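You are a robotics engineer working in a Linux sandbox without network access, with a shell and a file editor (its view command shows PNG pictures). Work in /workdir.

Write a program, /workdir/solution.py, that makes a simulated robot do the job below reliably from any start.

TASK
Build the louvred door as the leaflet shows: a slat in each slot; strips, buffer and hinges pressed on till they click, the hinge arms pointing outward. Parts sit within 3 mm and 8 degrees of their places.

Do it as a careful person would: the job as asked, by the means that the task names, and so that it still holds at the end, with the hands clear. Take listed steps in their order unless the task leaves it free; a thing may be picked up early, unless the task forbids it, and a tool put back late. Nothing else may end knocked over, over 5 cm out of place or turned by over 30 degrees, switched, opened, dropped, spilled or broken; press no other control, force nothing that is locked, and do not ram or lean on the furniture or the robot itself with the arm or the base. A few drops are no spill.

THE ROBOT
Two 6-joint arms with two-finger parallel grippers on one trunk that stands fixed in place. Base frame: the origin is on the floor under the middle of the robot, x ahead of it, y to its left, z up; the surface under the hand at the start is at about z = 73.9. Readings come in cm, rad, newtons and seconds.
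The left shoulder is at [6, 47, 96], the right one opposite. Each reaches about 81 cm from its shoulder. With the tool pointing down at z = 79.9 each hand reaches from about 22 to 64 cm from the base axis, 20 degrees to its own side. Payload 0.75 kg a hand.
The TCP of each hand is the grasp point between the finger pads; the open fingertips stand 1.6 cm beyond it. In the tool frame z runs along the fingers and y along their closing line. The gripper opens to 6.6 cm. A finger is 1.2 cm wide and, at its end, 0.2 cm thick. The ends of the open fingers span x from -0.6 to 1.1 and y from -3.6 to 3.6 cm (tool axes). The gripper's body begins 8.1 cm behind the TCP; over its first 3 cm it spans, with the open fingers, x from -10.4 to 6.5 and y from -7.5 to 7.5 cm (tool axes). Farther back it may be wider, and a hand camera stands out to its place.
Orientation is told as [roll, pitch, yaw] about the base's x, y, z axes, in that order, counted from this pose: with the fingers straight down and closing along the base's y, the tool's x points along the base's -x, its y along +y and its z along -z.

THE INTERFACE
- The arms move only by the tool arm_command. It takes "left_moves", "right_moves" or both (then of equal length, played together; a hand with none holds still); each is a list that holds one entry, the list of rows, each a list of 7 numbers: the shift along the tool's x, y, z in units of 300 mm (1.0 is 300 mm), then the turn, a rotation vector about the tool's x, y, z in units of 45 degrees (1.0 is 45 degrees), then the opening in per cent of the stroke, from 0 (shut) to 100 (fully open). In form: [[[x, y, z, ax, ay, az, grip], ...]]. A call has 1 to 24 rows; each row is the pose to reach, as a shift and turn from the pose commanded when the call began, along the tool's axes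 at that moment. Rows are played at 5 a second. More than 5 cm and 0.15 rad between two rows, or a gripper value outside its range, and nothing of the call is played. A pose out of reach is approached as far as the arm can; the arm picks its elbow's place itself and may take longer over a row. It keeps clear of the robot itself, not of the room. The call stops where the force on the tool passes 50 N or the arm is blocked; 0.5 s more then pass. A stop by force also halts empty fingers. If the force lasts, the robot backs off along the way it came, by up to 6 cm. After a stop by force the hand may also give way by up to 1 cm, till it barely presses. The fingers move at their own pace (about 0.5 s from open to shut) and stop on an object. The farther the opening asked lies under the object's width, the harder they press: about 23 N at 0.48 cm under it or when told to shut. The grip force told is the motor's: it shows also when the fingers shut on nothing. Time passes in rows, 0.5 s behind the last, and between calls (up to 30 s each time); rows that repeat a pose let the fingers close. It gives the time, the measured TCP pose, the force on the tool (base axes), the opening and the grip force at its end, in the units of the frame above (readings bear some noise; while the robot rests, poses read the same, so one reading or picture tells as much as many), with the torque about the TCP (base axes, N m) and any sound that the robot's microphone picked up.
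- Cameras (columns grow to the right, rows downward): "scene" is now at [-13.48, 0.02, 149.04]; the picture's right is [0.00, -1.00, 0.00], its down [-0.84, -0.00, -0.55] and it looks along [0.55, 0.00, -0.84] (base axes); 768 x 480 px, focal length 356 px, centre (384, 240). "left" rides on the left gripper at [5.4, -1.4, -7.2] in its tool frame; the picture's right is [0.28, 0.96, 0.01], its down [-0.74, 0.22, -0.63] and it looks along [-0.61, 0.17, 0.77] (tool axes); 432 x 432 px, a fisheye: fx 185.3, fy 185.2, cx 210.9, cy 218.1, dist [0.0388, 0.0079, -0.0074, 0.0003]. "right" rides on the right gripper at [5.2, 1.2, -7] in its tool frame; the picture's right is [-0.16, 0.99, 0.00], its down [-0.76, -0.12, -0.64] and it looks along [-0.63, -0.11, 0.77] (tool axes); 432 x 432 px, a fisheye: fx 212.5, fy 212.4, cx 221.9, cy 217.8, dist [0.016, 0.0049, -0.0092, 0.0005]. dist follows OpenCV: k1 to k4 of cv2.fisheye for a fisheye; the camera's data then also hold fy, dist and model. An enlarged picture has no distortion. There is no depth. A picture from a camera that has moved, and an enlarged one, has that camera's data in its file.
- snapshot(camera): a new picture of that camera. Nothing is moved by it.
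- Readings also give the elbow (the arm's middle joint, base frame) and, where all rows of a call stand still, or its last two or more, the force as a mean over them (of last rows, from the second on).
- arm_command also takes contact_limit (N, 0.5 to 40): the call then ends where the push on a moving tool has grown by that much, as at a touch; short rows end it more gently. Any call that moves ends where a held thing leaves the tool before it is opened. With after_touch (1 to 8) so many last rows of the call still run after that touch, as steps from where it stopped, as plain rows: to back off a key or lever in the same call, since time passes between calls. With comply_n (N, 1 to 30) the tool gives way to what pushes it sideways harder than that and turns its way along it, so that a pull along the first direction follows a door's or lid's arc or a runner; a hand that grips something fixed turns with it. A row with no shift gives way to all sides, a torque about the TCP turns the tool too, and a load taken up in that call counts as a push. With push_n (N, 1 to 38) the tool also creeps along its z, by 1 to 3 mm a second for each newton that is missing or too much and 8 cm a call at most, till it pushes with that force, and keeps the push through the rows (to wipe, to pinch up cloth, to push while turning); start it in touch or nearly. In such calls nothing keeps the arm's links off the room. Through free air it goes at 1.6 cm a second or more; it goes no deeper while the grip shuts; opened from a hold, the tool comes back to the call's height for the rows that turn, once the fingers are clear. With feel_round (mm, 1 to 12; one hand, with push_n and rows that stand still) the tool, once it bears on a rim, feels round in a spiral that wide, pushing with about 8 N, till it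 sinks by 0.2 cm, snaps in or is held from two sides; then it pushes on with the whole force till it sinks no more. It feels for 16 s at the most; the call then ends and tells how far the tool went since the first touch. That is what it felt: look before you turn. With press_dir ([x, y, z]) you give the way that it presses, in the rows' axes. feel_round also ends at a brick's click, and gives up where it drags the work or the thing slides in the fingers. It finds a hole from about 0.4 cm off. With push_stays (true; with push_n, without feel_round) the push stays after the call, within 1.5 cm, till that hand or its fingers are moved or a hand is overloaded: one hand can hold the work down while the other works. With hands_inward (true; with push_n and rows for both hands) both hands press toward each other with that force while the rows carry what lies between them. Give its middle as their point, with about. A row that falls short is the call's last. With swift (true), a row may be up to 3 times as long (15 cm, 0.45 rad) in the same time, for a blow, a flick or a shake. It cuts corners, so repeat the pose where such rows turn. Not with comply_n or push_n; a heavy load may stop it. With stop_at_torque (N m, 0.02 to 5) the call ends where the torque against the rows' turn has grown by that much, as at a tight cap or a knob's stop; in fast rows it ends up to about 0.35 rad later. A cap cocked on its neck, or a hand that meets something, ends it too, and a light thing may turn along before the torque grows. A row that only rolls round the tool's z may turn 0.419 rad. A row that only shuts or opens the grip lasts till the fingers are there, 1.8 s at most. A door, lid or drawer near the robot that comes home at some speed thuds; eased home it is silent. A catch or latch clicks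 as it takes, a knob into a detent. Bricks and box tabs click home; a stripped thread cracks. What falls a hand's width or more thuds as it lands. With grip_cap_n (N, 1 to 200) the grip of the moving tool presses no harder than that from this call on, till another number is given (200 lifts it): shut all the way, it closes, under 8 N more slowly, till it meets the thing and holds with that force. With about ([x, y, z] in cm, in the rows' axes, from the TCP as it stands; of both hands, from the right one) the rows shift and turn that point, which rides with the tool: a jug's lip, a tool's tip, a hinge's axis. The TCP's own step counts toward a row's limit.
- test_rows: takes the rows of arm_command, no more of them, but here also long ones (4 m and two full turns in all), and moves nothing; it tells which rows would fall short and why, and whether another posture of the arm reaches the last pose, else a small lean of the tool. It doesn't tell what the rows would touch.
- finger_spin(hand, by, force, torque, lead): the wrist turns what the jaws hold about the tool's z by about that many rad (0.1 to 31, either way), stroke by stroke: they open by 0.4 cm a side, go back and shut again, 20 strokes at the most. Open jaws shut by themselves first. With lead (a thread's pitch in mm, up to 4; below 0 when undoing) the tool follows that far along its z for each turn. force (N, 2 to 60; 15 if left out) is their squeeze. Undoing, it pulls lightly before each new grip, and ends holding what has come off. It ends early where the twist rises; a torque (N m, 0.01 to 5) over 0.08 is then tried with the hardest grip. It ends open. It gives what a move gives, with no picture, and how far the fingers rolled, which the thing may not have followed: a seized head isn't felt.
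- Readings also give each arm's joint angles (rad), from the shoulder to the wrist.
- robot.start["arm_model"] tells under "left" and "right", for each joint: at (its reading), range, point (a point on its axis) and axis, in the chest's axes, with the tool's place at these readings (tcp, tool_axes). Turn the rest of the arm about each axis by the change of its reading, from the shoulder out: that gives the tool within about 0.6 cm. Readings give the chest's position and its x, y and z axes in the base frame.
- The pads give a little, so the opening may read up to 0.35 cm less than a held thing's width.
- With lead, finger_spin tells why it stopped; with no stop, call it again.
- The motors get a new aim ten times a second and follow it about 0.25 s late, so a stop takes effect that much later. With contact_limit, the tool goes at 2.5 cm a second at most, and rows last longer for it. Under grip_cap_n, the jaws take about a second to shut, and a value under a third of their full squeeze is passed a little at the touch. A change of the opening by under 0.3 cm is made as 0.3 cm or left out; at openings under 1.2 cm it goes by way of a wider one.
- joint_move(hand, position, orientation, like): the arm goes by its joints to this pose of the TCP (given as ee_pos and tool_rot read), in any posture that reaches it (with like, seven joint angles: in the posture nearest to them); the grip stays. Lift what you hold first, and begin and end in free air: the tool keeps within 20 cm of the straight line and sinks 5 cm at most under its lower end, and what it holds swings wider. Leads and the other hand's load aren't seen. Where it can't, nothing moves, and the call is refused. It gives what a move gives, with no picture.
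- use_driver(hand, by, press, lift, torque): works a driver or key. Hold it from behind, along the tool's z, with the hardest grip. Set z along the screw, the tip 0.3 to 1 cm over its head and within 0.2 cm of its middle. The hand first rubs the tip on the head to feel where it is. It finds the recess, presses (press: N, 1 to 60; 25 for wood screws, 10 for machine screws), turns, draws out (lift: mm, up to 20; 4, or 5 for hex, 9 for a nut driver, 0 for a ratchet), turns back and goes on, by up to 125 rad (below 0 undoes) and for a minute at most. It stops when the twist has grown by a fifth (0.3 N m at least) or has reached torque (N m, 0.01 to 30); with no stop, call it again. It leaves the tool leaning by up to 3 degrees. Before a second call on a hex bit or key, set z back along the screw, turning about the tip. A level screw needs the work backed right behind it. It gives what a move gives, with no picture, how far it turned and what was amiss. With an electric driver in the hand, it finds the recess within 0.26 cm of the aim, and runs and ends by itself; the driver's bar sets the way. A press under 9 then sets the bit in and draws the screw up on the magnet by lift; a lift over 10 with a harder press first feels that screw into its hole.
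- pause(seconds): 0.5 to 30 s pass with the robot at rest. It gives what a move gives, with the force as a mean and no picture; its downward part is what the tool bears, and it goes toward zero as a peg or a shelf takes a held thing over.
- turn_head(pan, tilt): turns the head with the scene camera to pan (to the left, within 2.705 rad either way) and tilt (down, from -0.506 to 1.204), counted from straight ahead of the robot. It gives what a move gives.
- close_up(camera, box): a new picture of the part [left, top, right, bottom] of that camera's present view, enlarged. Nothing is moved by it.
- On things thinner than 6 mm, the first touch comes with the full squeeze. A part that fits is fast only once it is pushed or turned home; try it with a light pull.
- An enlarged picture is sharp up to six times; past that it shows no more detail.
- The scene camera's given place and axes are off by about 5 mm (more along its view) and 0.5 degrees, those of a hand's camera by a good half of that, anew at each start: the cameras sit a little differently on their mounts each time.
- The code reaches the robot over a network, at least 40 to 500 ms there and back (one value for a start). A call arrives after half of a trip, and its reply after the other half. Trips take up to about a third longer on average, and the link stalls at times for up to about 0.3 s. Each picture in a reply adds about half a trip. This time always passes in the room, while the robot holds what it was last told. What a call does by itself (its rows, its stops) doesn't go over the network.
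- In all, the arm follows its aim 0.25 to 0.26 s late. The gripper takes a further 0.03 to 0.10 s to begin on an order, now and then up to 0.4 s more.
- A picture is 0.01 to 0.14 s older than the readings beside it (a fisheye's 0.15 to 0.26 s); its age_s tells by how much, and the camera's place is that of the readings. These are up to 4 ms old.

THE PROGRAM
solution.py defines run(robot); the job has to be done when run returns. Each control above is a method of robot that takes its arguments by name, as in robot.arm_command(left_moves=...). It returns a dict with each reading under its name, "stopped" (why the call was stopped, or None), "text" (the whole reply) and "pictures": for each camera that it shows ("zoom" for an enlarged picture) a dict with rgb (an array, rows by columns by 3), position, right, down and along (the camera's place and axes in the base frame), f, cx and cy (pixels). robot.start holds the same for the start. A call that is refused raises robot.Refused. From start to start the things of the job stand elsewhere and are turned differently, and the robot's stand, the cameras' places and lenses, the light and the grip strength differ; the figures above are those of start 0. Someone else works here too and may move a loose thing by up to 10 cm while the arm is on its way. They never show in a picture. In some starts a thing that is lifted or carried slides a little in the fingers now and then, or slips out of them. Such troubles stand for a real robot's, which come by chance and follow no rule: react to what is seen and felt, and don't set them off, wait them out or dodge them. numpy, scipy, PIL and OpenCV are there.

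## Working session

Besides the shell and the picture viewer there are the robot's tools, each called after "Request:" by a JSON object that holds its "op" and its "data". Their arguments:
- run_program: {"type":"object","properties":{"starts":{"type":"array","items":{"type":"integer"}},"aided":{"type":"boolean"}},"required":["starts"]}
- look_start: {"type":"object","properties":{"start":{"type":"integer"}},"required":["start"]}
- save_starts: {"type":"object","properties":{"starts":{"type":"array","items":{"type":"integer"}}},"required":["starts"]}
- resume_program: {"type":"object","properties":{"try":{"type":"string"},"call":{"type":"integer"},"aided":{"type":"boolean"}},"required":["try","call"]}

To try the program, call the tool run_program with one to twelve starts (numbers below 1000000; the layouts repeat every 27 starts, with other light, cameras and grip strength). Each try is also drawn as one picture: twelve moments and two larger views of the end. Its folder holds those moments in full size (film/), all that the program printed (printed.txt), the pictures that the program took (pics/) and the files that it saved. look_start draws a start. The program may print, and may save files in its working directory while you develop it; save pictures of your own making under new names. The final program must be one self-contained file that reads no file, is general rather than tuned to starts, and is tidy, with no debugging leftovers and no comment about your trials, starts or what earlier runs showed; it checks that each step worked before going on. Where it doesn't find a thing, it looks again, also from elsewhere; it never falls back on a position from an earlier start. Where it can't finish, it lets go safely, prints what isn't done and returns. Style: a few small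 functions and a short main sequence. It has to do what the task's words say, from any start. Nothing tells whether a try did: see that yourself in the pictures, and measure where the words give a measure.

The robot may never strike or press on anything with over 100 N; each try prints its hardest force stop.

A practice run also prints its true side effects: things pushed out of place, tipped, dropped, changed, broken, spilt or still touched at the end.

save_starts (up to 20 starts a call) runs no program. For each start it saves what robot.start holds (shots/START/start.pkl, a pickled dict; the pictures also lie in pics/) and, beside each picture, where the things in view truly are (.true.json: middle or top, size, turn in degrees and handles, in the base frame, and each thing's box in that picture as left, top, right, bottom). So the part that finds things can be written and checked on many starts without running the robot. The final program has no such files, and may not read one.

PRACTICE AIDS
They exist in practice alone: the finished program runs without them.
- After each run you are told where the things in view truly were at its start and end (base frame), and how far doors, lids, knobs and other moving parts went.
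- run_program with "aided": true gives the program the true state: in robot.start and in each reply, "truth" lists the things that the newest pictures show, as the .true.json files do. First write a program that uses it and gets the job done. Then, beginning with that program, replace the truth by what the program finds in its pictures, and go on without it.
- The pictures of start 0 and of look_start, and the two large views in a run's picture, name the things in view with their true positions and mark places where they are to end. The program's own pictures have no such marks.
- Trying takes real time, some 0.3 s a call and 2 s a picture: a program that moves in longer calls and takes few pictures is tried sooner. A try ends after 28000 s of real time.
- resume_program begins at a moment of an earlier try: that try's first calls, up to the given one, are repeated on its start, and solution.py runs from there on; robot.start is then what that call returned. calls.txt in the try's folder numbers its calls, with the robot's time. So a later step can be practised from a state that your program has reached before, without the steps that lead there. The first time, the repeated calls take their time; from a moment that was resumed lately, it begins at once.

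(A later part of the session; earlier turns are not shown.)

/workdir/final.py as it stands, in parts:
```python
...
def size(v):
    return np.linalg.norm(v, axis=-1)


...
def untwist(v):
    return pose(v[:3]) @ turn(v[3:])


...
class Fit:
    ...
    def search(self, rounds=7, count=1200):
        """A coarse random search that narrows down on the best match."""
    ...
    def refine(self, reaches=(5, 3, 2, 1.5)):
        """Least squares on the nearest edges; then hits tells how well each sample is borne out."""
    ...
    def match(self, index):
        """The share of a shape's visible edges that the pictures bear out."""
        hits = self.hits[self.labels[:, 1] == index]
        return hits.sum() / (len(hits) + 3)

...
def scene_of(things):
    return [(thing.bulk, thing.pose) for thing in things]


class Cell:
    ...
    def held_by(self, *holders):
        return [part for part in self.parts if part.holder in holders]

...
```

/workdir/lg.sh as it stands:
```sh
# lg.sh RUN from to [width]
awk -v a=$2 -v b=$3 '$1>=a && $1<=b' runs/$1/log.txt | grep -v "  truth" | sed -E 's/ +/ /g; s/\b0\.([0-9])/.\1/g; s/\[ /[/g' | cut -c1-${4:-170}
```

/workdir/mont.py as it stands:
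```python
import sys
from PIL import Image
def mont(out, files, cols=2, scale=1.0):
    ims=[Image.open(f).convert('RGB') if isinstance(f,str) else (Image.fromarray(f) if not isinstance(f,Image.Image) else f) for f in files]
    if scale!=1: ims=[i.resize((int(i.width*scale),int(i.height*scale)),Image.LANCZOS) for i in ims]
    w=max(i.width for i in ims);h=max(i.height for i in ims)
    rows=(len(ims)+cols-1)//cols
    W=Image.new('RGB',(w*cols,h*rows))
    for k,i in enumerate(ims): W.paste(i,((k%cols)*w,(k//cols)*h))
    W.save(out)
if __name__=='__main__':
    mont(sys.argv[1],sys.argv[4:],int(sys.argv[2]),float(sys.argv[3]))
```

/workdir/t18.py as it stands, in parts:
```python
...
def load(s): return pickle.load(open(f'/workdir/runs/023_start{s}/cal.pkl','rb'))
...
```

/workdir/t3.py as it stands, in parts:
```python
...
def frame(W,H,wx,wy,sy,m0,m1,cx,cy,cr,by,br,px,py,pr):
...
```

View /workdir/v.png

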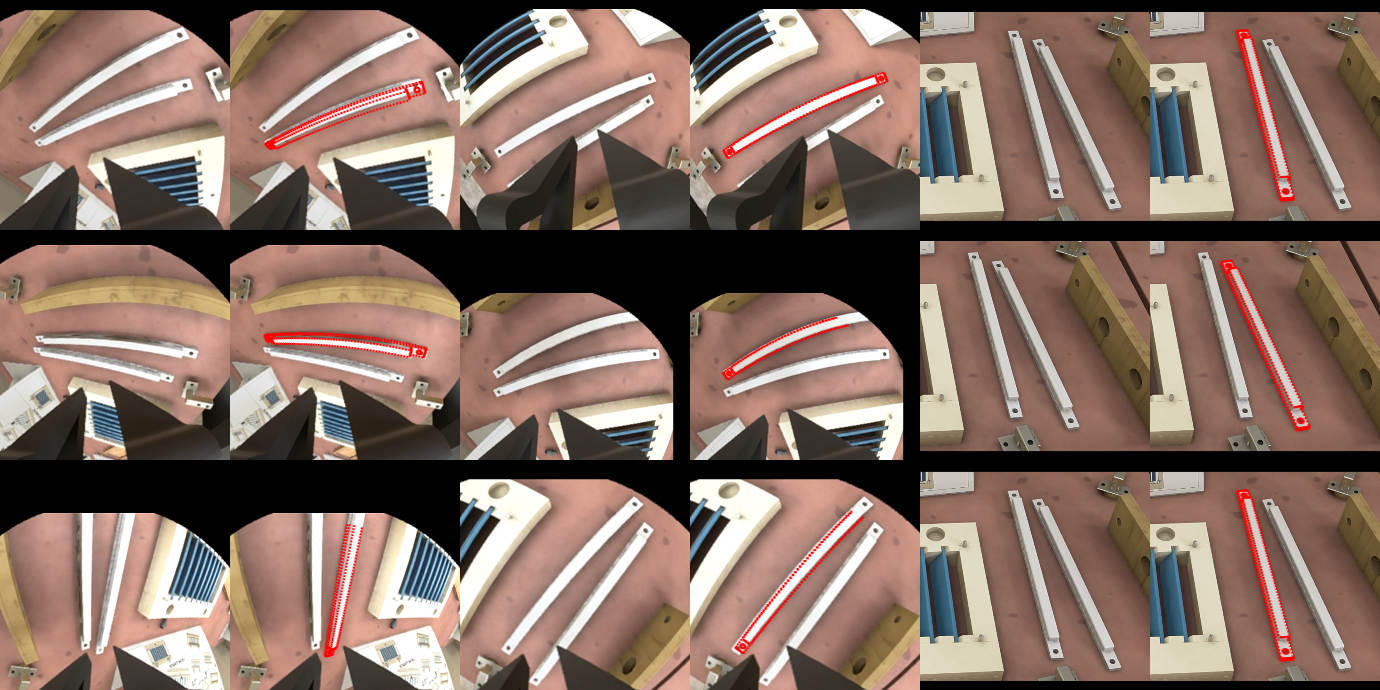

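```bash
cd /workdir && sh lg.sh 033_start91 0 135 230; cat src/d_arm.py
```

```text
 10 frame [.35, .36, .37, .42, .72, .9] 1.05 [42.395 2.682 77.555 0. 0. -1.521]
 11 learn None .92 679
 51 learn None .92 679
 51 mount .92 [-.065 -.007 .562 -.005 -.001 .001]
 51 learn left .92 639
 51 learn left .88 488
 51 learn left .91 520
 51 learn left .88 645
 51 learn left .83 635
 51 learn left .9 569
 51 mount .97 [-.061 -.449 .491 -.004 -.002 .001]
 51 learn right .83 597
 51 learn right .79 575
 51 learn right .84 417
 51 learn right .77 411
 51 learn right .73 583
 51 learn right .78 467
 51 calibrated [.018 -.009 .002 -.061 .005 .013 -.03 -.009 .005 .062 .026 -.048 .093 -.209 .231 -.003 .008 .007 -.321 -.819 .32 -.01 -.009] 1.04 74.33 [42.074 1.863 77.875 0. 0. -1.531]
 58 frame [.31, .43, .6, .73, .93] 1.04 [42.066 1.871 77.875 0. 0. -1.531]
 58 find racked slat 8 ['*89', '*89', '*88', '*88', '*87', '*87', '*86', '*76', '48', '46', '46'] [34.5 30.8 76.8] [35.2 33.8 76.8] [36.6 39.9 76.8]
 58 find strip 4 ['*66', '*62', '43', '39', '38', '37', '37'] [47.7 -28.5 74.3] [49.5 -23. 74.3]
 58 find hinge 4 ['*73', '72', '*66', '48', '38', '38', '37'] [64.5 -38.3 76. ] [29.5 -23.2 75.5]
 58 find buffer 3 ['*34', '33', '32', '31', '26', '25'] [58.4 -3.8 75.2]
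 58 find holder 1 ['*79', '60', '59', '58'] [43.8 -39.5 78. ]
 58 ===== slat 0
 58 pick left w0.6 at [0. 2.6 .8] z[0. 0. -1.] x[-0. -1. -0.] 6.11 0 [0. 0. 0.]
 63 look pick [.88] 93/113 98/103 w77 like .96 [.01 -0. -0. -0. -.01 -0. ]
 68 err 0 [-.057 -.088 .15 -.002 .001 .007] 1.98
 69 closed .5 .6
 73 look lifted [.9] 69/72 81/93 w81 like .93 [-.04 -.01 -.21 0. -.01 0. ]
 73 bring inf 5.23 0
 73 swap w0.6 at [0. 0. .8] z[0. 0. -1.] x[-0. -1. -0.]
 83 look meet [.87] 63/75 89/106 115/124 w80 like .58 [.12 .01 -.13 0. 0. -0. ]
 86 err 0 [.144 -.033 .038 .001 .001 -.002] 1.92
 87 closed .5 .6
 94 look taken [.86] 80/104 59/68 116/124 w76 like .95 [-.19 .03 .02 0. -0. .01]
 96 bring 1.5 9.13 -1
 97 witness 169 6.25
 101 err 5.5 [.146 .198 -.187 -.002 .003 -.007] 1.74
 106 look hover [.92] 117/125 63/73 116/122 w85 | 165/188 281/360 155/166 w78 like .62 [-.01 -.01 .46 0. 0. 0. ] [.02 -.01 -.02 0. -0. 0. ]
 106 misfit 5.23 .42 [-.333 .12 -5.205 -.003 -.001 -.008]
 108 err 4.5 [.016 -.387 .093 .008 0. .006] 1.74
 113 look hover [.89] 107/125 60/72 116/121 w82 | 137/158 257/337 159/173 w75 like .67 [.02 0. .02 -0. 0. 0. ] [0. -0. -0. 0. -0. 0.]
 113 misfit 4.4 .46 [.395 .087 -4.383 -.002 .007 .005]
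 116 err 4.05 [.049 -.039 .125 .001 .001 -.003] 1.72
 117 rel 3.5 [-.1 -.144 -3.566 .005 -0. .005] [-3.6 -3.8 4.6]
 118 rel 3.05 [.072 .103 -2.918 -.001 .003 .001] [-10. -7.4 4.8]
 119 rel 2.6 [.046 .057 -2.646 0. .002 .002] [-7.9 -7.4 4.5]
 124 look in [.93] 106/115 63/68 103/109 w88 | 167/182 249/279 190/202 w88 like .8 [0. -.01 .01 -.01 0. 0. ] [0. -0. 0. -0. 0. -0.]
 124 misfit 2.59 .12 [.07 .068 -2.59 -0. -.005 .001]
 124 depth [1. 1.3 1.6]
 132 look seated [.96] 76/79 80/82 69/71 w70 | 186/199 316/367 257/273 w85 like .83 [0. -.03 -.03 .01 0. 0. ] [-.01 .01 0. -0. -0. 0. ]
 132 misfit .05 .05 [.055 -.004 .007 -0. -.006 0. ]
 132 ===== slat 1
 132 pick left w0.6 at [0. 2.6 .8] z[0. 0. -1.] x[-0. -1. -0.] 5.5 0 [0. 0. 0.]
# ---------------------------------------------------------------- the arms

UPPER_ARM, FOREARM, HAND, ELBOW_BEND, STROKE = 30.594, 30.0, 19.97, 0.1965, 6.6
AXES = (Z, Y, Y, Z, Y, Z)
JOINT_RANGE = np.array([(-3.0, -1.8, 0.4, -3.03, 0.15, -3.03), (3.0, 1.22, 3.0, 3.03, 2.2, 3.03)])
JOINT_OFFSET = np.array([0.018, 0.008, 0.01, 0.045, 0.028, 0.028])
DEAD_BAND = np.array([0.0015, 0.011, 0.0055, 0.0015, 0.0015, 0.0015])
SAG = np.array([0, 0.02, 0.006, 0, 0, 0])
STIFFNESS = 100 * np.array([70, 235, 250, 55, 85, 10])
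HAND_PLAY = np.repeat([0.08, 0.004], 3)


class Controls:
    """Calls the robot's controls, and notes whether a part has been heard to click home and not to pop out again."""

    def __init__(self, robot):
        self.robot, self.start, self.clicked = robot, robot.start, False
        self.gains = {camera: white_balance(picture["rgb"]) for camera, picture in robot.start["pictures"].items()}

    def call(self, control, **arguments):
        try:
            reply = getattr(self.robot, control)(**arguments)
        except self.robot.Refused as refusal:
            raise Failed(f"{control} was refused: {refusal}") from None
        for sound in re.findall("snap|click|pop", str(reply.get("heard"))):
            self.clicked = sound != "pop"
        return reply

    def picture(self, camera, box=None):
        """A picture, or a part of it enlarged, without the camera's colour cast."""
        reply = self.call("close_up", camera=camera, box=box) if box else self.call("snapshot", camera=camera)
        picture = reply["pictures"]["zoom" if box else camera]
        return {**picture, "rgb": (picture["rgb"] * self.gains[camera]).round().clip(0, 255).astype(np.uint8)}


class Arm:
    """One arm. Its joint angles q are the true ones: the readings plus the offsets found for them."""

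    def __init__(self, robot, name):
        self.robot, self.name, self.side = robot, name, 1 if name == "left" else -1
        self.shoulder = np.add(robot.start["chest position"], robot.start["arm_model"][name]["point"][1])
        self.offset, self.way, self.trim, self.opening = np.zeros(6), np.zeros(6), np.eye(4), STROKE
        self.note(robot.start)
        self.command, self.benches = self.read, []
        self.mount = inv(self.hand) @ View(robot.start["pictures"][name]).told

    def note(self, reply):
        self.reply, self.width = reply, reply[self.name + "_width"]
        self.read = np.delete(reply[self.name + "_joint angles"], 2) * [-self.side, 1, 1, -self.side, 1, -self.side]

    @property
    def q(self):
        return self.read + self.offset

    @property
    def hand(self):
        return self.fk(self.q) @ self.trim

    pose = hand

    def links(self, q):
        """The poses at the six joints and at the TCP."""
        T, poses = pose(self.shoulder), []
        for axis, angle, length in zip(AXES, q + [0, ELBOW_BEND, -ELBOW_BEND, 0, 0, 0],
                                       (0, UPPER_ARM, FOREARM, 0, 0, HAND)):
            poses.append(T @ turn(axis * angle))
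            T = poses[-1] @ shift(z=length)
        return np.array(poses + [T])

    def fk(self, q):
        return self.links(q)[-1]

    def ik(self, T):
        """Joint angles for one hand pose or many; out of reach, the elbow comes out stretched."""
        T = T @ inv(self.trim)
        wrist = T[..., :3, 3] - HAND * T[..., :3, 2] - self.shoulder
        elbow = np.arccos(np.clip((size(wrist) ** 2 - UPPER_ARM ** 2 - FOREARM ** 2) / (2 * UPPER_ARM * FOREARM), -1, 1))
        pan = np.arctan2(wrist[..., 1], wrist[..., 0])
        lift = np.arccos(unit(wrist)[..., 2]) - np.arctan2(np.sin(elbow), UPPER_ARM / FOREARM + np.cos(elbow))
        forearm = Rotation.from_euler("ZY", np.c_[pan.ravel(), (lift + elbow).ravel()]).as_matrix()
        M = forearm.reshape(*pan.shape, 3, 3).mT @ T[..., :3, :3]
        return np.stack([pan, lift - ELBOW_BEND, elbow + ELBOW_BEND, np.arctan2(M[..., 1, 2], M[..., 0, 2]),
                         np.arccos(M[..., 2, 2].clip(-1, 1)), np.arctan2(M[..., 2, 1], -M[..., 2, 0])], -1)

    def margin(self, T):
        """How far the joints stay from their limits at these hand poses."""
        read = self.ik(T) - self.offset
        return np.minimum(read - JOINT_RANGE[0], JOINT_RANGE[1] - read).min(-1)

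    def send(self, commands, pace=1.0):
        """Plays joint commands as rows."""
        poses = [self.fk(self.command)]
        for a, b in zip([self.command] + commands, commands):
            for count in itertools.count(1):
                steps = [self.fk(q) for q in np.linspace(a, b, count + 1)]
                strides = np.array([twist(inv(u) @ v) for u, v in zip(steps, steps[1:])])
                if size(strides[:, :3]).max() < 4.8 * pace and size(strides[:, 3:]).max() < 0.14 * pace:
                    break
            poses += steps[1:]
        for first in range(0, len(poses) - 1, 20):
            rows = [[*(twist(inv(poses[first]) @ T) / np.repeat([30, 45 * DEG], 3)).tolist(), 100 * self.opening / STROKE]
                    for T in poses[first + 1:first + 21]]
            self.note(self.robot.call("arm_command", **{self.name + "_moves": [rows]}))
            trace(self)
            if self.reply["stopped"]:
                self.command = self.read - SAG
                raise Failed(f"the {self.name} arm stopped: {self.reply['stopped']}")
            if "out of reach" in self.reply["text"]:
                raise Short(f"the {self.name} arm falls short")
        self.command = commands[-1]

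    def play(self, path, pace=1.0, free=True):
        """Goes through joint angles, leading each joint by its dead band. A free move ends without contact."""
        commands, before = [], self.read
        for a, b in zip([self.q, *path], path):
            way = np.where(np.abs(b - a) > 0.002, np.sign(b - a), self.way)
            if np.any(way != self.way):
                commands.append(([self.command] + commands)[-1] + (way - self.way) * DEAD_BAND)
            commands.append(b - self.offset - SAG + way * DEAD_BAND)
            self.way = way
        try:
            self.send(commands + commands[-1:], pace)
        except Short:
            free = True
        if free:
            stuck = np.abs(self.read - before) < 0.0015
            self.way = np.where(stuck, ((self.command - self.read + SAG) / DEAD_BAND).clip(-1, 1), self.way)
            self.command = self.read - SAG + self.way * DEAD_BAND

    def slide(self, goal, free=True):
        """Moves the hand along a straight line; the shorter that is, the slower."""
        step = twist(inv(self.hand) @ goal)
        shares = np.linspace(0, 1, int(size(step[:3]) / 2) + 2)[1:]
        path = self.ik(np.array([self.hand @ untwist(step * k) for k in shares]))
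        self.play(list(path), np.clip(size(step[:3]) / 10, 0.09, 0.25), free)

    def strain(self, q, point):
        """How far each joint has to be commanded beyond q, for each newton that presses a point straight down."""
        links = self.links(q)[:6]
        return np.einsum("ni,nij,nj->n", np.cross(point - links[:, :3, 3], -Z), links[:, :3, :3], AXES) / STIFFNESS

    def press(self, point, most):
        """Presses a point straight down, harder and harder, till there is a click; then eases off without pulling."""
        rest, read, first, strain = self.command, self.read, self.hand[:3, 3], self.strain(self.q, point)
        with contextlib.suppress(Failed):
            with contextlib.suppress(Short):
                for force in most * np.array([0.2, 0.42, 0.6, 0.73, 0.83, 0.92, 1]):
                    felt = size(self.reply.get(self.name + "_mean force", self.reply[self.name + "_contact_force"]))
                    log("   press", force, felt, self.robot.clicked, self.hand[:3, 3] - first)
                    if self.robot.clicked or felt > 45 or size(self.hand[:3, 3] - first) > 1.2:
                        break
                    self.send([rest + force * strain] * 3)
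            self.send(list(np.linspace(self.command, rest + self.read - read + 3 * strain, 7)))
            log("   eased", self.reply[self.name + "_contact_force"], self.hand[:3, 3] - first)

    def grip(self, opening):
        """Sets the fingers; where the jolt of their touch stops them, they are told once more."""
        self.opening = float(np.clip(opening, 0, STROKE))
        try:
            self.send([self.command] * 3)
        except Failed:
            self.send([self.command] * 3)

    def view(self):
        self.note(self.robot.call("pause", seconds=0.5))
        view = View(self.robot.picture(self.name))
        self.benches += [view.bench] * (len(self.benches) < 7)
        view.eye, view.arm, view.bench = self.hand @ self.mount, self, np.median(self.benches, 0)
        return view
```

```bash
cd /workdir && cat src/h_skills.py src/z_main.py
```

```text
# ---------------------------------------------------------------- handling

LYING_PLAY = np.array([0.3, 0.3, 0.15, 0.015, 0.015, 0.03])
HELD_PLAY = np.array([0.25, 0.04, 0.25, 0.025, 0.06, 0.015])
SLIP = np.array([2.0, 0.02, 0.8, 0.01, 0.5, 0.01])
IN_GRIP_FORCE = 38
PUSH_POINTS = {"strip": [(0, y, 1.55) for y in (0, 6, -6, 0)], "hinge": [(0, 0.2, 2.88)] * 3, "buffer": [(0, 0, 1.2)] * 3}


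def look(cell, loose, arms, tag=""):
    """Measures a part, and maybe the frame, anew with these hands' cameras and the scene camera."""
    def slipped(poses, k):
        pinch = part.holder.hand @ pose(PINCH)
        poses = pinch @ scatter(k * SLIP, len(poses)) @ inv(pinch) @ poses
        return poses[clearance(part.shape, (inv(poses) @ pinch)[:, None, :3, 3]) < 0.3]

    def best_fit():
        return max(cell.fit(loose, views).refine(), cell.fit(loose, views).search().refine(), key=lambda fit: fit.score)

    part = next(iter(loose))
    views = [cell.hand_view(arm) for arm in arms] + [cell.zoom(part.skin)]
    if part.holder:
        slip = twist(pose(-PINCH) @ part.place @ part.grasp @ pose(PINCH)) * [1, 0.5, 1, 0.5, 1, 0.5]
        part.place = pose(PINCH) @ untwist(slip) @ pose(-PINCH) @ inv(part.grasp)
    fits = [(best_fit(), part.place)]
    if part.holder and fits[0][0].worst_match(0) < 0.6:
        keep(cell, "wide", views, loose)
        part.place = inv(part.holder.hand) @ breed(part.kind, views, slipped(np.array([part.pose] * 6000), 1), slipped)
        fits.append((best_fit(), part.place))
    fit, part.place = max(fits, key=lambda pair: pair[0].match(0))
    cell.accept(loose, fit)
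    show(fit, tag)
    log("look", tag, [round(float(f.match(0)), 2) for f, _ in fits], tally(fit), "like", min(evidence(cell, part, view)[0] for view in views), *fit.x.reshape(-1, 6)[:len(loose)].round(2))
    keep(cell, tag + part.name, views, loose)
    for index, thing in enumerate(loose):
        colours = min([0.7] + [evidence(cell, thing, view)[0] for view in views]) if thing is not cell.frame else 0.35
        seated = thing is part and not part.holder and len(loose) > 1
        if fit.match(index) + 0.3 * colours < 0.65 or fit.worst_match(index) < (0.46 if seated else 0.27):
            keep(cell, "bad", views, loose)
            raise Failed(f"the {thing.name} is not where it should be")


def approach(arm, goal, way, distances, points=PINCH[None], within=0.25):
    """Nears a hand pose along one line, in steps that each make good the last one's error, till the points are in line."""
    for distance in distances:
        arm.slide(backed(goal, way * distance))
        if (arm.hand - goal)[:3, 3] @ way - distance > (1.3 if distance == distances[0] else 0.75):
            raise Failed(f"something is in the {arm.name} hand's way")
    for _ in range(3):
        if size(np.cross(apply(arm.hand, points) - apply(goal, points), way)).max() > within:
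            arm.slide(backed(goal, way * distances[-1]))
    log("   err", distance, twist(inv(backed(goal, way * distance)) @ arm.hand), arm.q[2])


def close_on(arm, part, width):
    arm.grip(0)
    log("closed", arm.width, width)
    if not width - 0.45 < arm.width < width + 0.6:
        raise Failed(f"the {part.kind.name} is not between the {arm.name} fingers")


def take_hold(cell, thing, pick):
    """Takes the open hand over a thing that lies somewhere, looks at it, and closes the fingers on it."""
    park(cell, cell.other(pick.arm))
    pick.arm.grip(pick.width + SPARE)
    travel(cell, pick.arm, backed(thing.pose @ pick.grasp @ pick.skew, 4 * Z))
    expected = thing.pose[:3, 3]
    look(cell, {thing: LYING_PLAY}, [pick.arm], "pick")
    if size(thing.pose[:3, 3] - expected) > 0.8:
        raise Failed(f"the {thing.name} has been moved")
    approach(pick.arm, thing.pose @ pick.grasp @ pick.skew, Z, (2.6, 1.6, 0.5, 0))
    close_on(pick.arm, thing, pick.width)


def frame_moves(cell):
    """Places close by to which the door frame can be drawn by an end rail, each with the hold for that."""
    def room(place):
        return min(cell.room(cell.arms[0], thing.bulk, backed(place @ inv(frame.pose) @ thing.pose, 0.6 * Z)[None], door)[0] for thing in door)

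    frame, moves = cell.frame, []
    door = [frame] + cell.held_by(frame)
    for end in (-1, 1):
        frame.kind = Kind("frame", 1, FRAME, cell.scale, [pose()], holds("x", 3.0, [(15 * end, 0, -0.5)], range(-45, 46, 15)))
        hold = choose_pick(cell, frame, dict.fromkeys(cell.arms, frame.kind.costs))
        for along, aside, _ in ring(0, 0, 0, 1, 8):
            place = frame.pose @ shift(3 * along - 12 * end) @ turn(Z * 0.3 * aside) @ shift(12 * end)
            if hold.cost < AWKWARD_COST and hold.arm.margin(place @ hold.grasp @ hold.skew) > 0.03 and room(place) > room(frame.pose) - 0.1:
                moves.append((place, hold))
    return moves


def make_room(cell, part, seat, cost):
    """Draws the door frame a little aside, if the part is then much easier to fetch and seat than at this cost."""
    park(cell, *cell.arms)
    frame, first, moves, costs = cell.frame, cell.frame.place, frame_moves(cell), []
    for place, _ in moves:
        frame.place = place
        costs.append(choose_pick(cell, part, costs_to_go(cell, part, seat), 20).cost)
    frame.place = first
    log("make room", cost, np.round(costs))
    if min(costs, default=np.inf) < cost - AWKWARD_COST / 2:
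        place, hold = moves[np.argmin(costs)]
        take_hold(cell, frame, hold)
        hold.arm.slide(place @ inv(frame.place) @ hold.arm.hand, free=False)
        frame.place = place
        hold.arm.grip(hold.width + SPARE)
        withdraw(cell, hold.arm)
        find_frame(cell, look_over(cell))


def pick_up(cell, part, seat):
    """Picks a part up in the way that leads best to its seat."""
    pick = choose_pick(cell, part, costs_to_go(cell, part, seat))
    if pick.cost > AWKWARD_COST:
        make_room(cell, part, seat, pick.cost)
        pick = choose_pick(cell, part, costs_to_go(cell, part, seat))
    if not np.isfinite(pick.cost):
        raise Failed(f"no hand can get at the {part.kind.name}")
    take_hold(cell, part, pick)
    part.taken(pick.arm, pick.grasp, pick.width)
    lying = pick.arm.hand
    pick.arm.slide(backed(lying, 5 * Z))
    try:
        look(cell, {part: HELD_PLAY}, [pick.arm], "lifted")
    except Failed:
        approach(pick.arm, lying, Z, (2, 0.7, 0.1))
        let_go(cell, part)
        raise


def put_down(cell, part):
    """Lays a held part on a free spot of the bench, as low as it will lie."""
    arm, downs = part.holder, [down for down, _ in LOOKS[part.name].rests]
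    rests = np.array([pose(R=Rotation.align_vectors(-Z, down)[0].as_matrix()) @ turn(Y * roll) @ symmetry
                      for down in downs for roll in np.linspace(-1.5, 1.5, 11) for symmetry in part.kind.symmetries])
    rests[:, 2, 3] = cell.table + 0.15 - apply(rests, part.shape.skin)[..., 2].min(1)
    rests = rests[apply(rests @ inv(part.place), gripper_shape(part.width).skin)[..., 2].min(1) > cell.table]
    sites = np.array([shift(x, y * arm.side) @ turn(Z * yaw) for x, y, yaw in RANDOM.uniform((30, 0, -np.pi), (54, 50, np.pi), (100, 3))])
    hands = (sites[:, None] @ rests @ inv(part.place)).reshape(-1, 4, 4)
    hands = RANDOM.permutation(hands[arm.margin(hands) > 0.25])[:1500]
    hands = hands[cell.hand_room(arm, hands) > 0]
    heights = apply(hands @ part.place, part.shape.skin)[..., 2].mean(1)
    nearest = np.min([gap(thing.bulk, part.bulk, inv(thing.pose) @ hands @ part.place) for thing in cell.things() if thing is not part], 0)
    costs = 10 * heights - nearest.clip(None, 6) + 2 * hands[:, 2, 2] + 0.03 * np.abs(hands[:, 1, 3])
    goal = hands[cheapest(costs, f"there is no room to lay the {part.name} down")]
    park(cell, cell.other(arm))
    travel(cell, arm, backed(goal, 4 * Z))
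    approach(arm, goal, Z, (2, 0.7, 0))
    let_go(cell, part)


def meeting_place(cell, part, grasp):
    """A pose of the part in free air at which both hands reach their grasps with ease, and the scene camera sees it."""
    def cost_of(i):
        hands = [places[[i]] @ inv(part.place), places[[i]] @ grasp @ shift(z=-3)]
        if min(cell.hand_room(giver, hands[0]), cell.room(giver, gripper_shape(3), hands[1])) < 4:
            return np.inf
        back = inv(cell.overview.eye)
        return costs[i] + 5 * hidden(apply(back @ places[i], part.shape.skin), [(gripper_shape(3), back @ T[0]) for T in hands]).mean()

    giver, taker = part.holder, cell.other(part.holder)
    places = np.tile(np.eye(4), (6000, 1, 1))
    places[:, :3, :3] = Rotation.random(len(places), RANDOM).as_matrix()
    places[:, :3, 3] = RANDOM.uniform((30, -8, 90), (42, 8, 102), (len(places), 3))
    places = places @ inv(grasp)
    costs = cell.varied(np.zeros(len(places)))
    for arm, hands in ((giver, places @ inv(part.place)), (taker, places @ grasp), (taker, places @ grasp @ shift(z=-6))):
        margin = arm.margin(hands)
        costs += np.where(margin > 0.1, 1 / margin.clip(0.1), np.inf) + 2 * arm.side * hands[:, 1, 2]
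        costs += 0.3 * np.abs(arm.ik(hands)[:, 3:] - [0, 1.3, arm.q[5]]).sum(1)
    best = np.argsort(costs)[:25]
    return places[best[cheapest([cost_of(i) for i in best], "there is no place for a hand-over")]]


def hand_over(cell, part, grasp, width):
    giver, taker = part.holder, cell.other(part.holder)
    park(cell, taker)
    travel(cell, giver, meeting_place(cell, part, grasp) @ inv(part.place))
    taker.grip(width + SPARE)
    travel(cell, taker, part.pose @ grasp @ shift(z=-5))
    look(cell, {part: HELD_PLAY}, cell.arms, "meet")
    goal = part.pose @ grasp
    approach(taker, goal, -goal[:3, 2], (2, 0.4, 0))
    close_on(taker, part, width)
    part.taken(taker, grasp, width)
    giver.grip(giver.width + SPARE)
    clear = giver.hand @ shift(z=-5)
    giver.slide(clear)
    if size(giver.hand[:3, 3] - clear[:3, 3]) > 2.5:
        raise Failed(f"the {giver.name} hand has not come free")
    look(cell, {part: HELD_PLAY}, cell.arms, "taken")
    park(cell, giver)


def starting_over(cell):
    """After every third mishap with a part, it is picked up afresh."""
    return cell.mishaps % 3 == 0


def bring(cell, part, seat):
    """Picks the part up and changes the grip on it till a hand can seat it; returns the seat as it is turned then."""
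    kind, distrust = part.kind, 4 * cell.mishaps if part.holder else 0
    if part.holder and starting_over(cell):
        put_down(cell, part)
    for _ in range(6):
        if not part.holder:
            pick_up(cell, part, seat)
        arm, held, to_go = part.holder, inv(part.place), costs_to_go(cell, part, seat)
        like = np.argmin(np.abs(kind.grasps - held).sum((2, 3)).min(0))
        direct = seat_costs(cell, arm, part, seat, kind.symmetries @ held, part.width) + kind.costs[like]
        swaps = kind.swap_costs(held, part.width) + to_go[cell.other(arm)]
        log("bring", direct.min(), swaps.min(), distrust)
        if min(direct.min(), swaps.min()) >= fresh_start(to_go):
            put_down(cell, part)
        elif direct.min() + distrust < swaps.min():
            return seat @ kind.symmetries[np.argmin(direct)]
        else:
            symmetry, index = np.unravel_index(np.argmin(cell.varied(swaps)), swaps.shape)
            log("swap", gname(kind, index))
            hand_over(cell, part, kind.grasps[symmetry, index], kind.widths[index])
        distrust = -1
    raise Failed(f"no hand can seat the {kind.name}")


def post_witness(cell, arm, part):
    """Sets the other hand where its camera sees the part from the side, which this arm's own does not."""
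    def merit(hand):
        back = inv(hand @ witness.mount)
        points = apply(back, part.skin)
        scene = [(shape, back @ T) for shape, T in cell.bodies(arm) + [(gripper_shape(STROKE), hand)]]
        seen = ~hidden(points, scene) & (unit(points)[:, 2] > 0.65)
        return np.mean(seen * (0.3 + np.abs(unit(points) @ (back @ arm.hand)[:3, 1])) / size(points))

    witness = cell.other(arm)
    hands = [hand for distance in (16, 24) for hand in vantages(cell, witness, part.skin.mean(0) - 3 * Z, distance, 0.6, 1200)]
    if hands:
        log("witness", len(hands), 100 * max(map(merit, hands)))
        witness.grip(STROKE)
        travel(cell, witness, max(hands, key=merit))


def misfit(cell, part, seat, way, tag=""):
    """Measures by eye how far the part lies from its seat at most: along the way in, and across it."""
    look(cell, {part: HELD_PLAY if part.holder else LYING_PLAY, cell.frame: FRAME_PLAY}, cell.arms, tag)
    offsets = part.skin - apply(cell.frame.pose @ seat, part.shape.skin)
    log("   misfit", np.abs(offsets @ way).max(), size(np.cross(offsets, way)).max(), twist(inv(cell.frame.pose @ seat) @ part.pose))
    return np.abs(offsets @ way).max(), size(np.cross(offsets, way)).max()


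def entries(cell, part, seat, way, mouth, depths):
    """Lines the held part up over the seat's mouth, leads it in till it meets something, and yields; and so again."""
    def goal(height=0.0):
        return backed(cell.frame.pose @ seat @ inv(part.place), way * height)

    arm = part.holder
    park(cell, cell.other(arm))
    travel(cell, arm, goal(mouth + 3))
    post_witness(cell, arm, part)
    for _ in range(5):
        for heights in ([mouth + 1.7], [mouth + 1.1, mouth + 0.7]):
            approach(arm, goal(), way, heights, within=1)
            misfit(cell, part, seat, way, "hover")
        approach(arm, goal(), way, [mouth + 0.25], apply(part.place, part.shape.skin), 0.12)
        for depth in depths:
            arm.slide(goal(depth), free=False)
            log("   rel", depth, twist(inv(cell.frame.pose @ seat) @ part.pose), force(arm))
            if (arm.hand - goal(depth))[:3, 3] @ way > 0.5:
                break
        yield
        arm.slide(backed(arm.hand, way * 2.5))
    raise Failed(f"the {part.name} does not go in")


def let_go(cell, part):
    """Opens the fingers and draws them back."""
    arm = part.holder
    part.place, part.holder = part.pose, None
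    widths = [part.width + spare for spare in (1.4, 1.1, 0.8, 0.6)]
    arm.grip(next((w for w in widths if cell.room(arm, gripper_shape(round(w, 1)), arm.hand[None], [part]) > 0.1), widths[-1]))
    withdraw(cell, arm)


def withdraw(cell, arm):
    """Moves the hand a little on the straight way that has most room."""
    back = -arm.hand[:3, 2]
    ways = unit(np.array([Z, back, Z + 0.99 * back] + [back + 0.7 * k * arm.hand[:3, 0] for k in (-1, 1)]))
    hands = [np.array([backed(arm.hand, way * d) for d in (0.7, 1.5, 2.5, 4)]) for way in ways]
    merits = [cell.hand_room(arm, path).clip(None, 1.5).sum() - 9 * (arm.margin(path).min() < 0) for path in hands]
    arm.slide(hands[np.argmax(merits)][-1])


def slot_in(cell, part, seat):
    """Slides a slat down its slots."""
    seat = bring(cell, part, seat)
    way, mouth = (cell.frame.pose @ turn(Y * SLOT_LEAN))[:3, 2], 3.65 * cell.scale
    for _ in entries(cell, part, seat, way, mouth, [mouth - 0.3, mouth - 0.75, mouth - 1.2]):
        height, aside = misfit(cell, part, seat, way, "in")
        if height < mouth - 0.75 and aside < 0.45:
            break
    arm, depths = part.holder, np.array([0.4, 0.7, 1.0, 1.3, 1.6])
    hands = np.array([backed(cell.frame.pose @ seat @ inv(part.place), way * depth) for depth in depths])
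    free = cell.room(arm, gripper_shape(round(part.width + 0.8, 1)), hands) > 0.15
    log("   depth", depths[free])
    arm.slide(hands[np.argmax(free) if free.any() else -1], free=False)
    let_go(cell, part)
    confirm(cell, part, seat)


def push_home(cell, part, seat, point):
    """Presses on a seated part with shut fingers, as upright as an arm allows. The buffer's tip goes between them."""
    def onto_point(hand):
        ends = apply(hand, FINGER_END)
        return backed(hand, apply(part.pose, np.array(point)) - ends[ends[:, 2] < ends[:, 2].min() + 0.15].mean(0))

    hands = np.array([onto_point(turn(Z * yaw * DEG) @ turn(Y * lean * DEG) @ TOOL_DOWN)
                      for yaw in range(0, 360, 20) for lean in range(-50, 51, 10)])
    costs = [press_costs(cell, arm, hands, 2, part) + 10 * hands[:, 2, 2] + 0.3 * size(arm.ik(hands) - arm.q) for arm in cell.arms]
    side, index = cheapest(costs, f"no hand can press the {part.name}")
    arm, hand = cell.arms[side], hands[index]
    log("push", arm.name, hand[:3, 2], np.min(costs))
    park(cell, cell.other(arm))
    arm.grip(2 if part.name == "buffer" else 0)
    travel(cell, arm, backed(hand, 2.5 * Z))
    post_witness(cell, arm, part)
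    confirm(cell, part, seat)
    approach(arm, onto_point(hand), Z, (1.5, 0.7, 0.25), within=0.12)
    arm.grip(0)
    arm.slide(onto_point(hand), free=False)
    arm.press(apply(part.pose, np.array(point)), 42)
    arm.grip(2)
    withdraw(cell, arm)


def press_on(cell, part, seat):
    """Sets a strip, hinge or buffer on its seat and presses it in the grip."""
    seat = bring(cell, part, seat)
    arm, mouth = part.holder, 1.1 * cell.scale
    for _ in entries(cell, part, seat, Z, mouth, [0.9, 0.5, 0.1]):
        if cell.robot.clicked or misfit(cell, part, seat, Z, "in")[0] < mouth - 0.35:
            break
    arm.press(apply(arm.hand, PINCH) if part.name == "strip" else part.pose[:3, 3], IN_GRIP_FORCE)
    let_go(cell, part)


def click_home(cell, part, seat):
    """Presses a seated part from above till it has clicked."""
    for point in PUSH_POINTS[part.name]:
        if not cell.robot.clicked:
            push_home(cell, part, seat, point)
    if not cell.robot.clicked:
        raise Failed(f"the {part.name} does not click home")


def confirm(cell, part, seat):
    """Checks by eye that a part that has been let go sits in its seat."""
    part.place = cell.frame.pose @ seat
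    if max(misfit(cell, part, seat, Z, "seated")) > 0.6:
        raise Failed(f"the {part.name} does not sit in its seat")


def has_landed(cell, part, seat):
    """Whether a part that has left the fingers sits in its seat, as both hands' cameras see it."""
    if size((part.pose - cell.frame.pose @ seat)[:3, 3]) > 8 or starting_over(cell):
        return False
    seated = Thing(part.name, part.shape, cell.frame.pose @ seat)
    with contextlib.suppress(Failed):
        for arm in cell.arms:
            post_witness(cell, arm, seated)
        confirm(cell, seated, seat)
        part.place = seated.place
        return True
    return False


def retreat(cell):
    """Gets both hands clear and parks them, the empty one first if it has a free way."""
    for arm in sorted(cell.arms, key=lambda arm: len(cell.held_by(arm))):
        if arm.opening == 0 and not cell.held_by(arm):
            arm.grip(arm.width + SPARE)
        with contextlib.suppress(Failed):
            if cell.hand_room(arm, arm.hand[None]) < 3:
                withdraw(cell, arm)
            park(cell, arm)
    park(cell, *cell.arms)


def recover(cell, part, seat):
    """After a mishap: gets the hands clear, looks the bench over anew, and tells whether the part is in its seat."""
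    if part and part.holder:
        part.holder.grip(0)
        if part.holder.width < 0.15:
            part.place, part.holder = part.pose, None
            cell.parts.remove(part)
            cell.leads.append(part)
    retreat(cell)
    survey(cell)
    if not part or part.holder:
        return False
    if has_landed(cell, part, seat):
        cell.parts.append(part)
        return True
    if missing(cell, part.kind):
        hunt(cell, part.kind, part.pose)
    return False
# ---------------------------------------------------------------- the job

ATTEMPTS = 9


def prepare(cell):
    """Finds the door frame, from another side if need be, then calibrates on it and finds the parts."""
    for pan, tilt in ((0, 0.88), (0, 0.9), (0.06, 0.95), (-0.06, 0.82)):
        cell.robot.call("turn_head", pan=pan, tilt=tilt)
        try:
            view, cell.frame = look_over(cell), None
            find_frame(cell, view)
            cell.fixtures = backdrop(cell)
            calibrate(cell)
            cell.kinds = kinds_of_kit(cell.scale)
            return survey(cell)
        except Failed as mishap:
            reason = mishap
            failed(cell, mishap)
    raise Lost(reason)


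def mount(cell, name, seat):
    """Fills one seat, with a fresh look at the bench after each mishap."""
    part, cell.robot.clicked = None, False
    checkpoint(cell, name)
    for attempt in range(ATTEMPTS):
        cell.mishaps = attempt
        try:
            if not (cell.mishaps and recover(cell, part, seat)):
                part = next_part(cell, cell.kinds[name])
                (slot_in if name == "slat" else press_on)(cell, part, seat)
            if name != "slat":
                click_home(cell, part, seat)
            part.holder, part.place = cell.frame, seat
            return
        except Failed as mishap:
            reason = mishap
            failed(cell, mishap)
    raise Lost(reason)


def clear_hands(cell):
    """Lays down what is still held, and takes the hands away."""
    for part in cell.held_by(*cell.arms):
        with contextlib.suppress(Failed):
            put_down(cell, part)
    with contextlib.suppress(Failed):
        retreat(cell)


def report(cell):
    done = collections.Counter(part.name for part in cell.held_by(cell.frame))
    left = collections.Counter(name for name, _ in seats(cell.scale)) - done
    print("Not done: " + ", ".join(f"{count} x {name}" for name, count in left.items()) if left else "The door is built.")


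def run(robot):
    cell = Cell(robot)
    try:
        prepare(cell)
        for name, seat in seats(cell.scale):
            mount(cell, name, seat)
    except Lost as reason:
        print(f"Stopped: {reason}.")
    clear_hands(cell)
    report(cell)
```

```bash
cd /workdir && cat > t54.py <<'E'
from dev import *
import collections
res=collections.defaultdict(list)
for f in sorted(glob.glob('runs/03[123]_start*/k*_about.pkl')):
    try: cell,views,*_=pickle.load(open(f,'rb'))
    except Exception as e: continue
    run=f.split('/')[1]
    if len(res[run])>13: continue
    for v in views:
        if v.arm is None: continue
        sc=lambda x:[[(cell.frame.shape,inv(v.eye@untwist(x))@cell.frame.pose)]+[(s,inv(v.eye)@T) for s,T in v.bodies+scene_of(cell.held_by(cell.frame))]]
        fit=Fit([v],sc,np.repeat([.05,.02],3)).search().refine()
        if len(fit.hits)>150 and fit.match(0)>.5:
            res[run].append(size(fit.x[3:]))
            if '91' in run: print(f[-15:-10],len(fit.hits),round(fit.match(0),2),fit.x,v.arm.ik(v.eye@inv(v.arm.mount)).round(2))
for r,x in res.items(): print(r,np.round(np.array(x)*1000).astype(int))
E
python t54.py
```

```text
k0710 222 0.77 [ 0.029  0.011  0.059 -0.012 -0.002  0.002] [ 0.47  0.03  2.    0.03  0.74 -0.91]
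k0710 195 0.87 [ 0.025  0.003 -0.013 -0.001  0.013  0.011] [0.37 0.35 1.76 0.29 0.71 1.84]
k0718 225 0.73 [ 0.007 -0.005  0.003 -0.005 -0.008  0.003] [ 0.12 -0.02  2.14  0.48  0.74 -2.14]
k0718 185 0.78 [ 0.049  0.025  0.072 -0.011  0.001 -0.002] [ 0.54  0.53  1.36 -0.1   1.14 -0.97]
k0734 300 0.69 [ 0.046  0.026  0.021 -0.011  0.004  0.005] [ 0.06  0.38  1.69  0.67  1.01 -0.74]
k0734 294 0.86 [ 0.05   0.024 -0.018 -0.002  0.007  0.003] [0.46 0.32 1.54 0.11 1.22 2.58]
k0761 654 0.73 [ 0.046  0.004  0.01   0.003  0.002 -0.005] [-0.01  0.8   1.07  0.7   1.23  2.03]
k0761 398 0.84 [-0.014  0.054  0.082 -0.003  0.001 -0.003] [ 0.53  0.74  0.92 -0.14  1.37 -2.53]
k0771 277 0.83 [ 0.051  0.013 -0.004 -0.004  0.005  0.003] [0.43 0.36 1.64 0.2  1.09 2.65]
k0779 478 0.74 [ 0.045 -0.012 -0.026 -0.006  0.002 -0.001] [ 1.48 -0.17  2.22 -0.58  1.13 -0.43]
k0779 304 0.71 [-0.002  0.034  0.02  -0.002  0.    -0.007] [ 0.84  0.19  1.75  0.03  1.55 -0.75]
k0787 438 0.66 [ 0.029  0.021  0.033 -0.008  0.001 -0.002] [ 0.21  0.98  0.52  0.5   1.85 -1.73]
k0787 410 0.64 [ 0.066 -0.025  0.072 -0.006  0.005  0.005] [0.41 0.86 0.61 0.28 1.79 0.04]
k0821 345 0.81 [-0.045  0.036 -0.058 -0.005 -0.007 -0.003] [-1.09  0.79  0.94  0.17  1.24  2.26]
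k0821 533 0.89 [-0.018  0.015 -0.086 -0.003 -0.006 -0.002] [-0.9   0.68  0.89  0.04  1.47  2.22]
031_start27 [ 2  5  3  2  9  8  4  9  3  4  5  5 10  6  7]
031_start30 [ 4  6  7  3 12 11  9  3  8  2  3  3  4  6]
031_start31 []
031_start32 [5 6 6 3 3 5]
031_start34 [ 8  5 10 11  3  6  7  4  9 11  7  5 10  6]
031_start38 [ 2  1  7 13  1  7  5 10  7  4  6  4]
032_start32 [1 7 2 2 4 3 4 8 2 6 5 2]
032_start42 [ 4  5  6  2  6  5  4 21  6 10  1]
032_start43 [4 6]
032_start46 [4 2 7 3 3 7 8 5 4 5 5]
033_start40 [7 5 4 7]
033_start41 [ 3  5 10  7  4 17]
033_start62 [ 6  6 17  5]
033_start67 [ 8  9  7  3  6  4  7  4 10]
033_start84 [ 3  2  4 12 14  3  4]
033_start87 [10  4 11 12  4]
033_start91 [13 17 10 11 12  8  6  5  7  6  8  8 10  9  7]
033_start93 [5 2 7 5 4 5 4 4]
033_start96 [ 6 11  4  7  2  4  6  5  2]
033_start98 [ 3  2  8  3  3  5  6 14 10]
```

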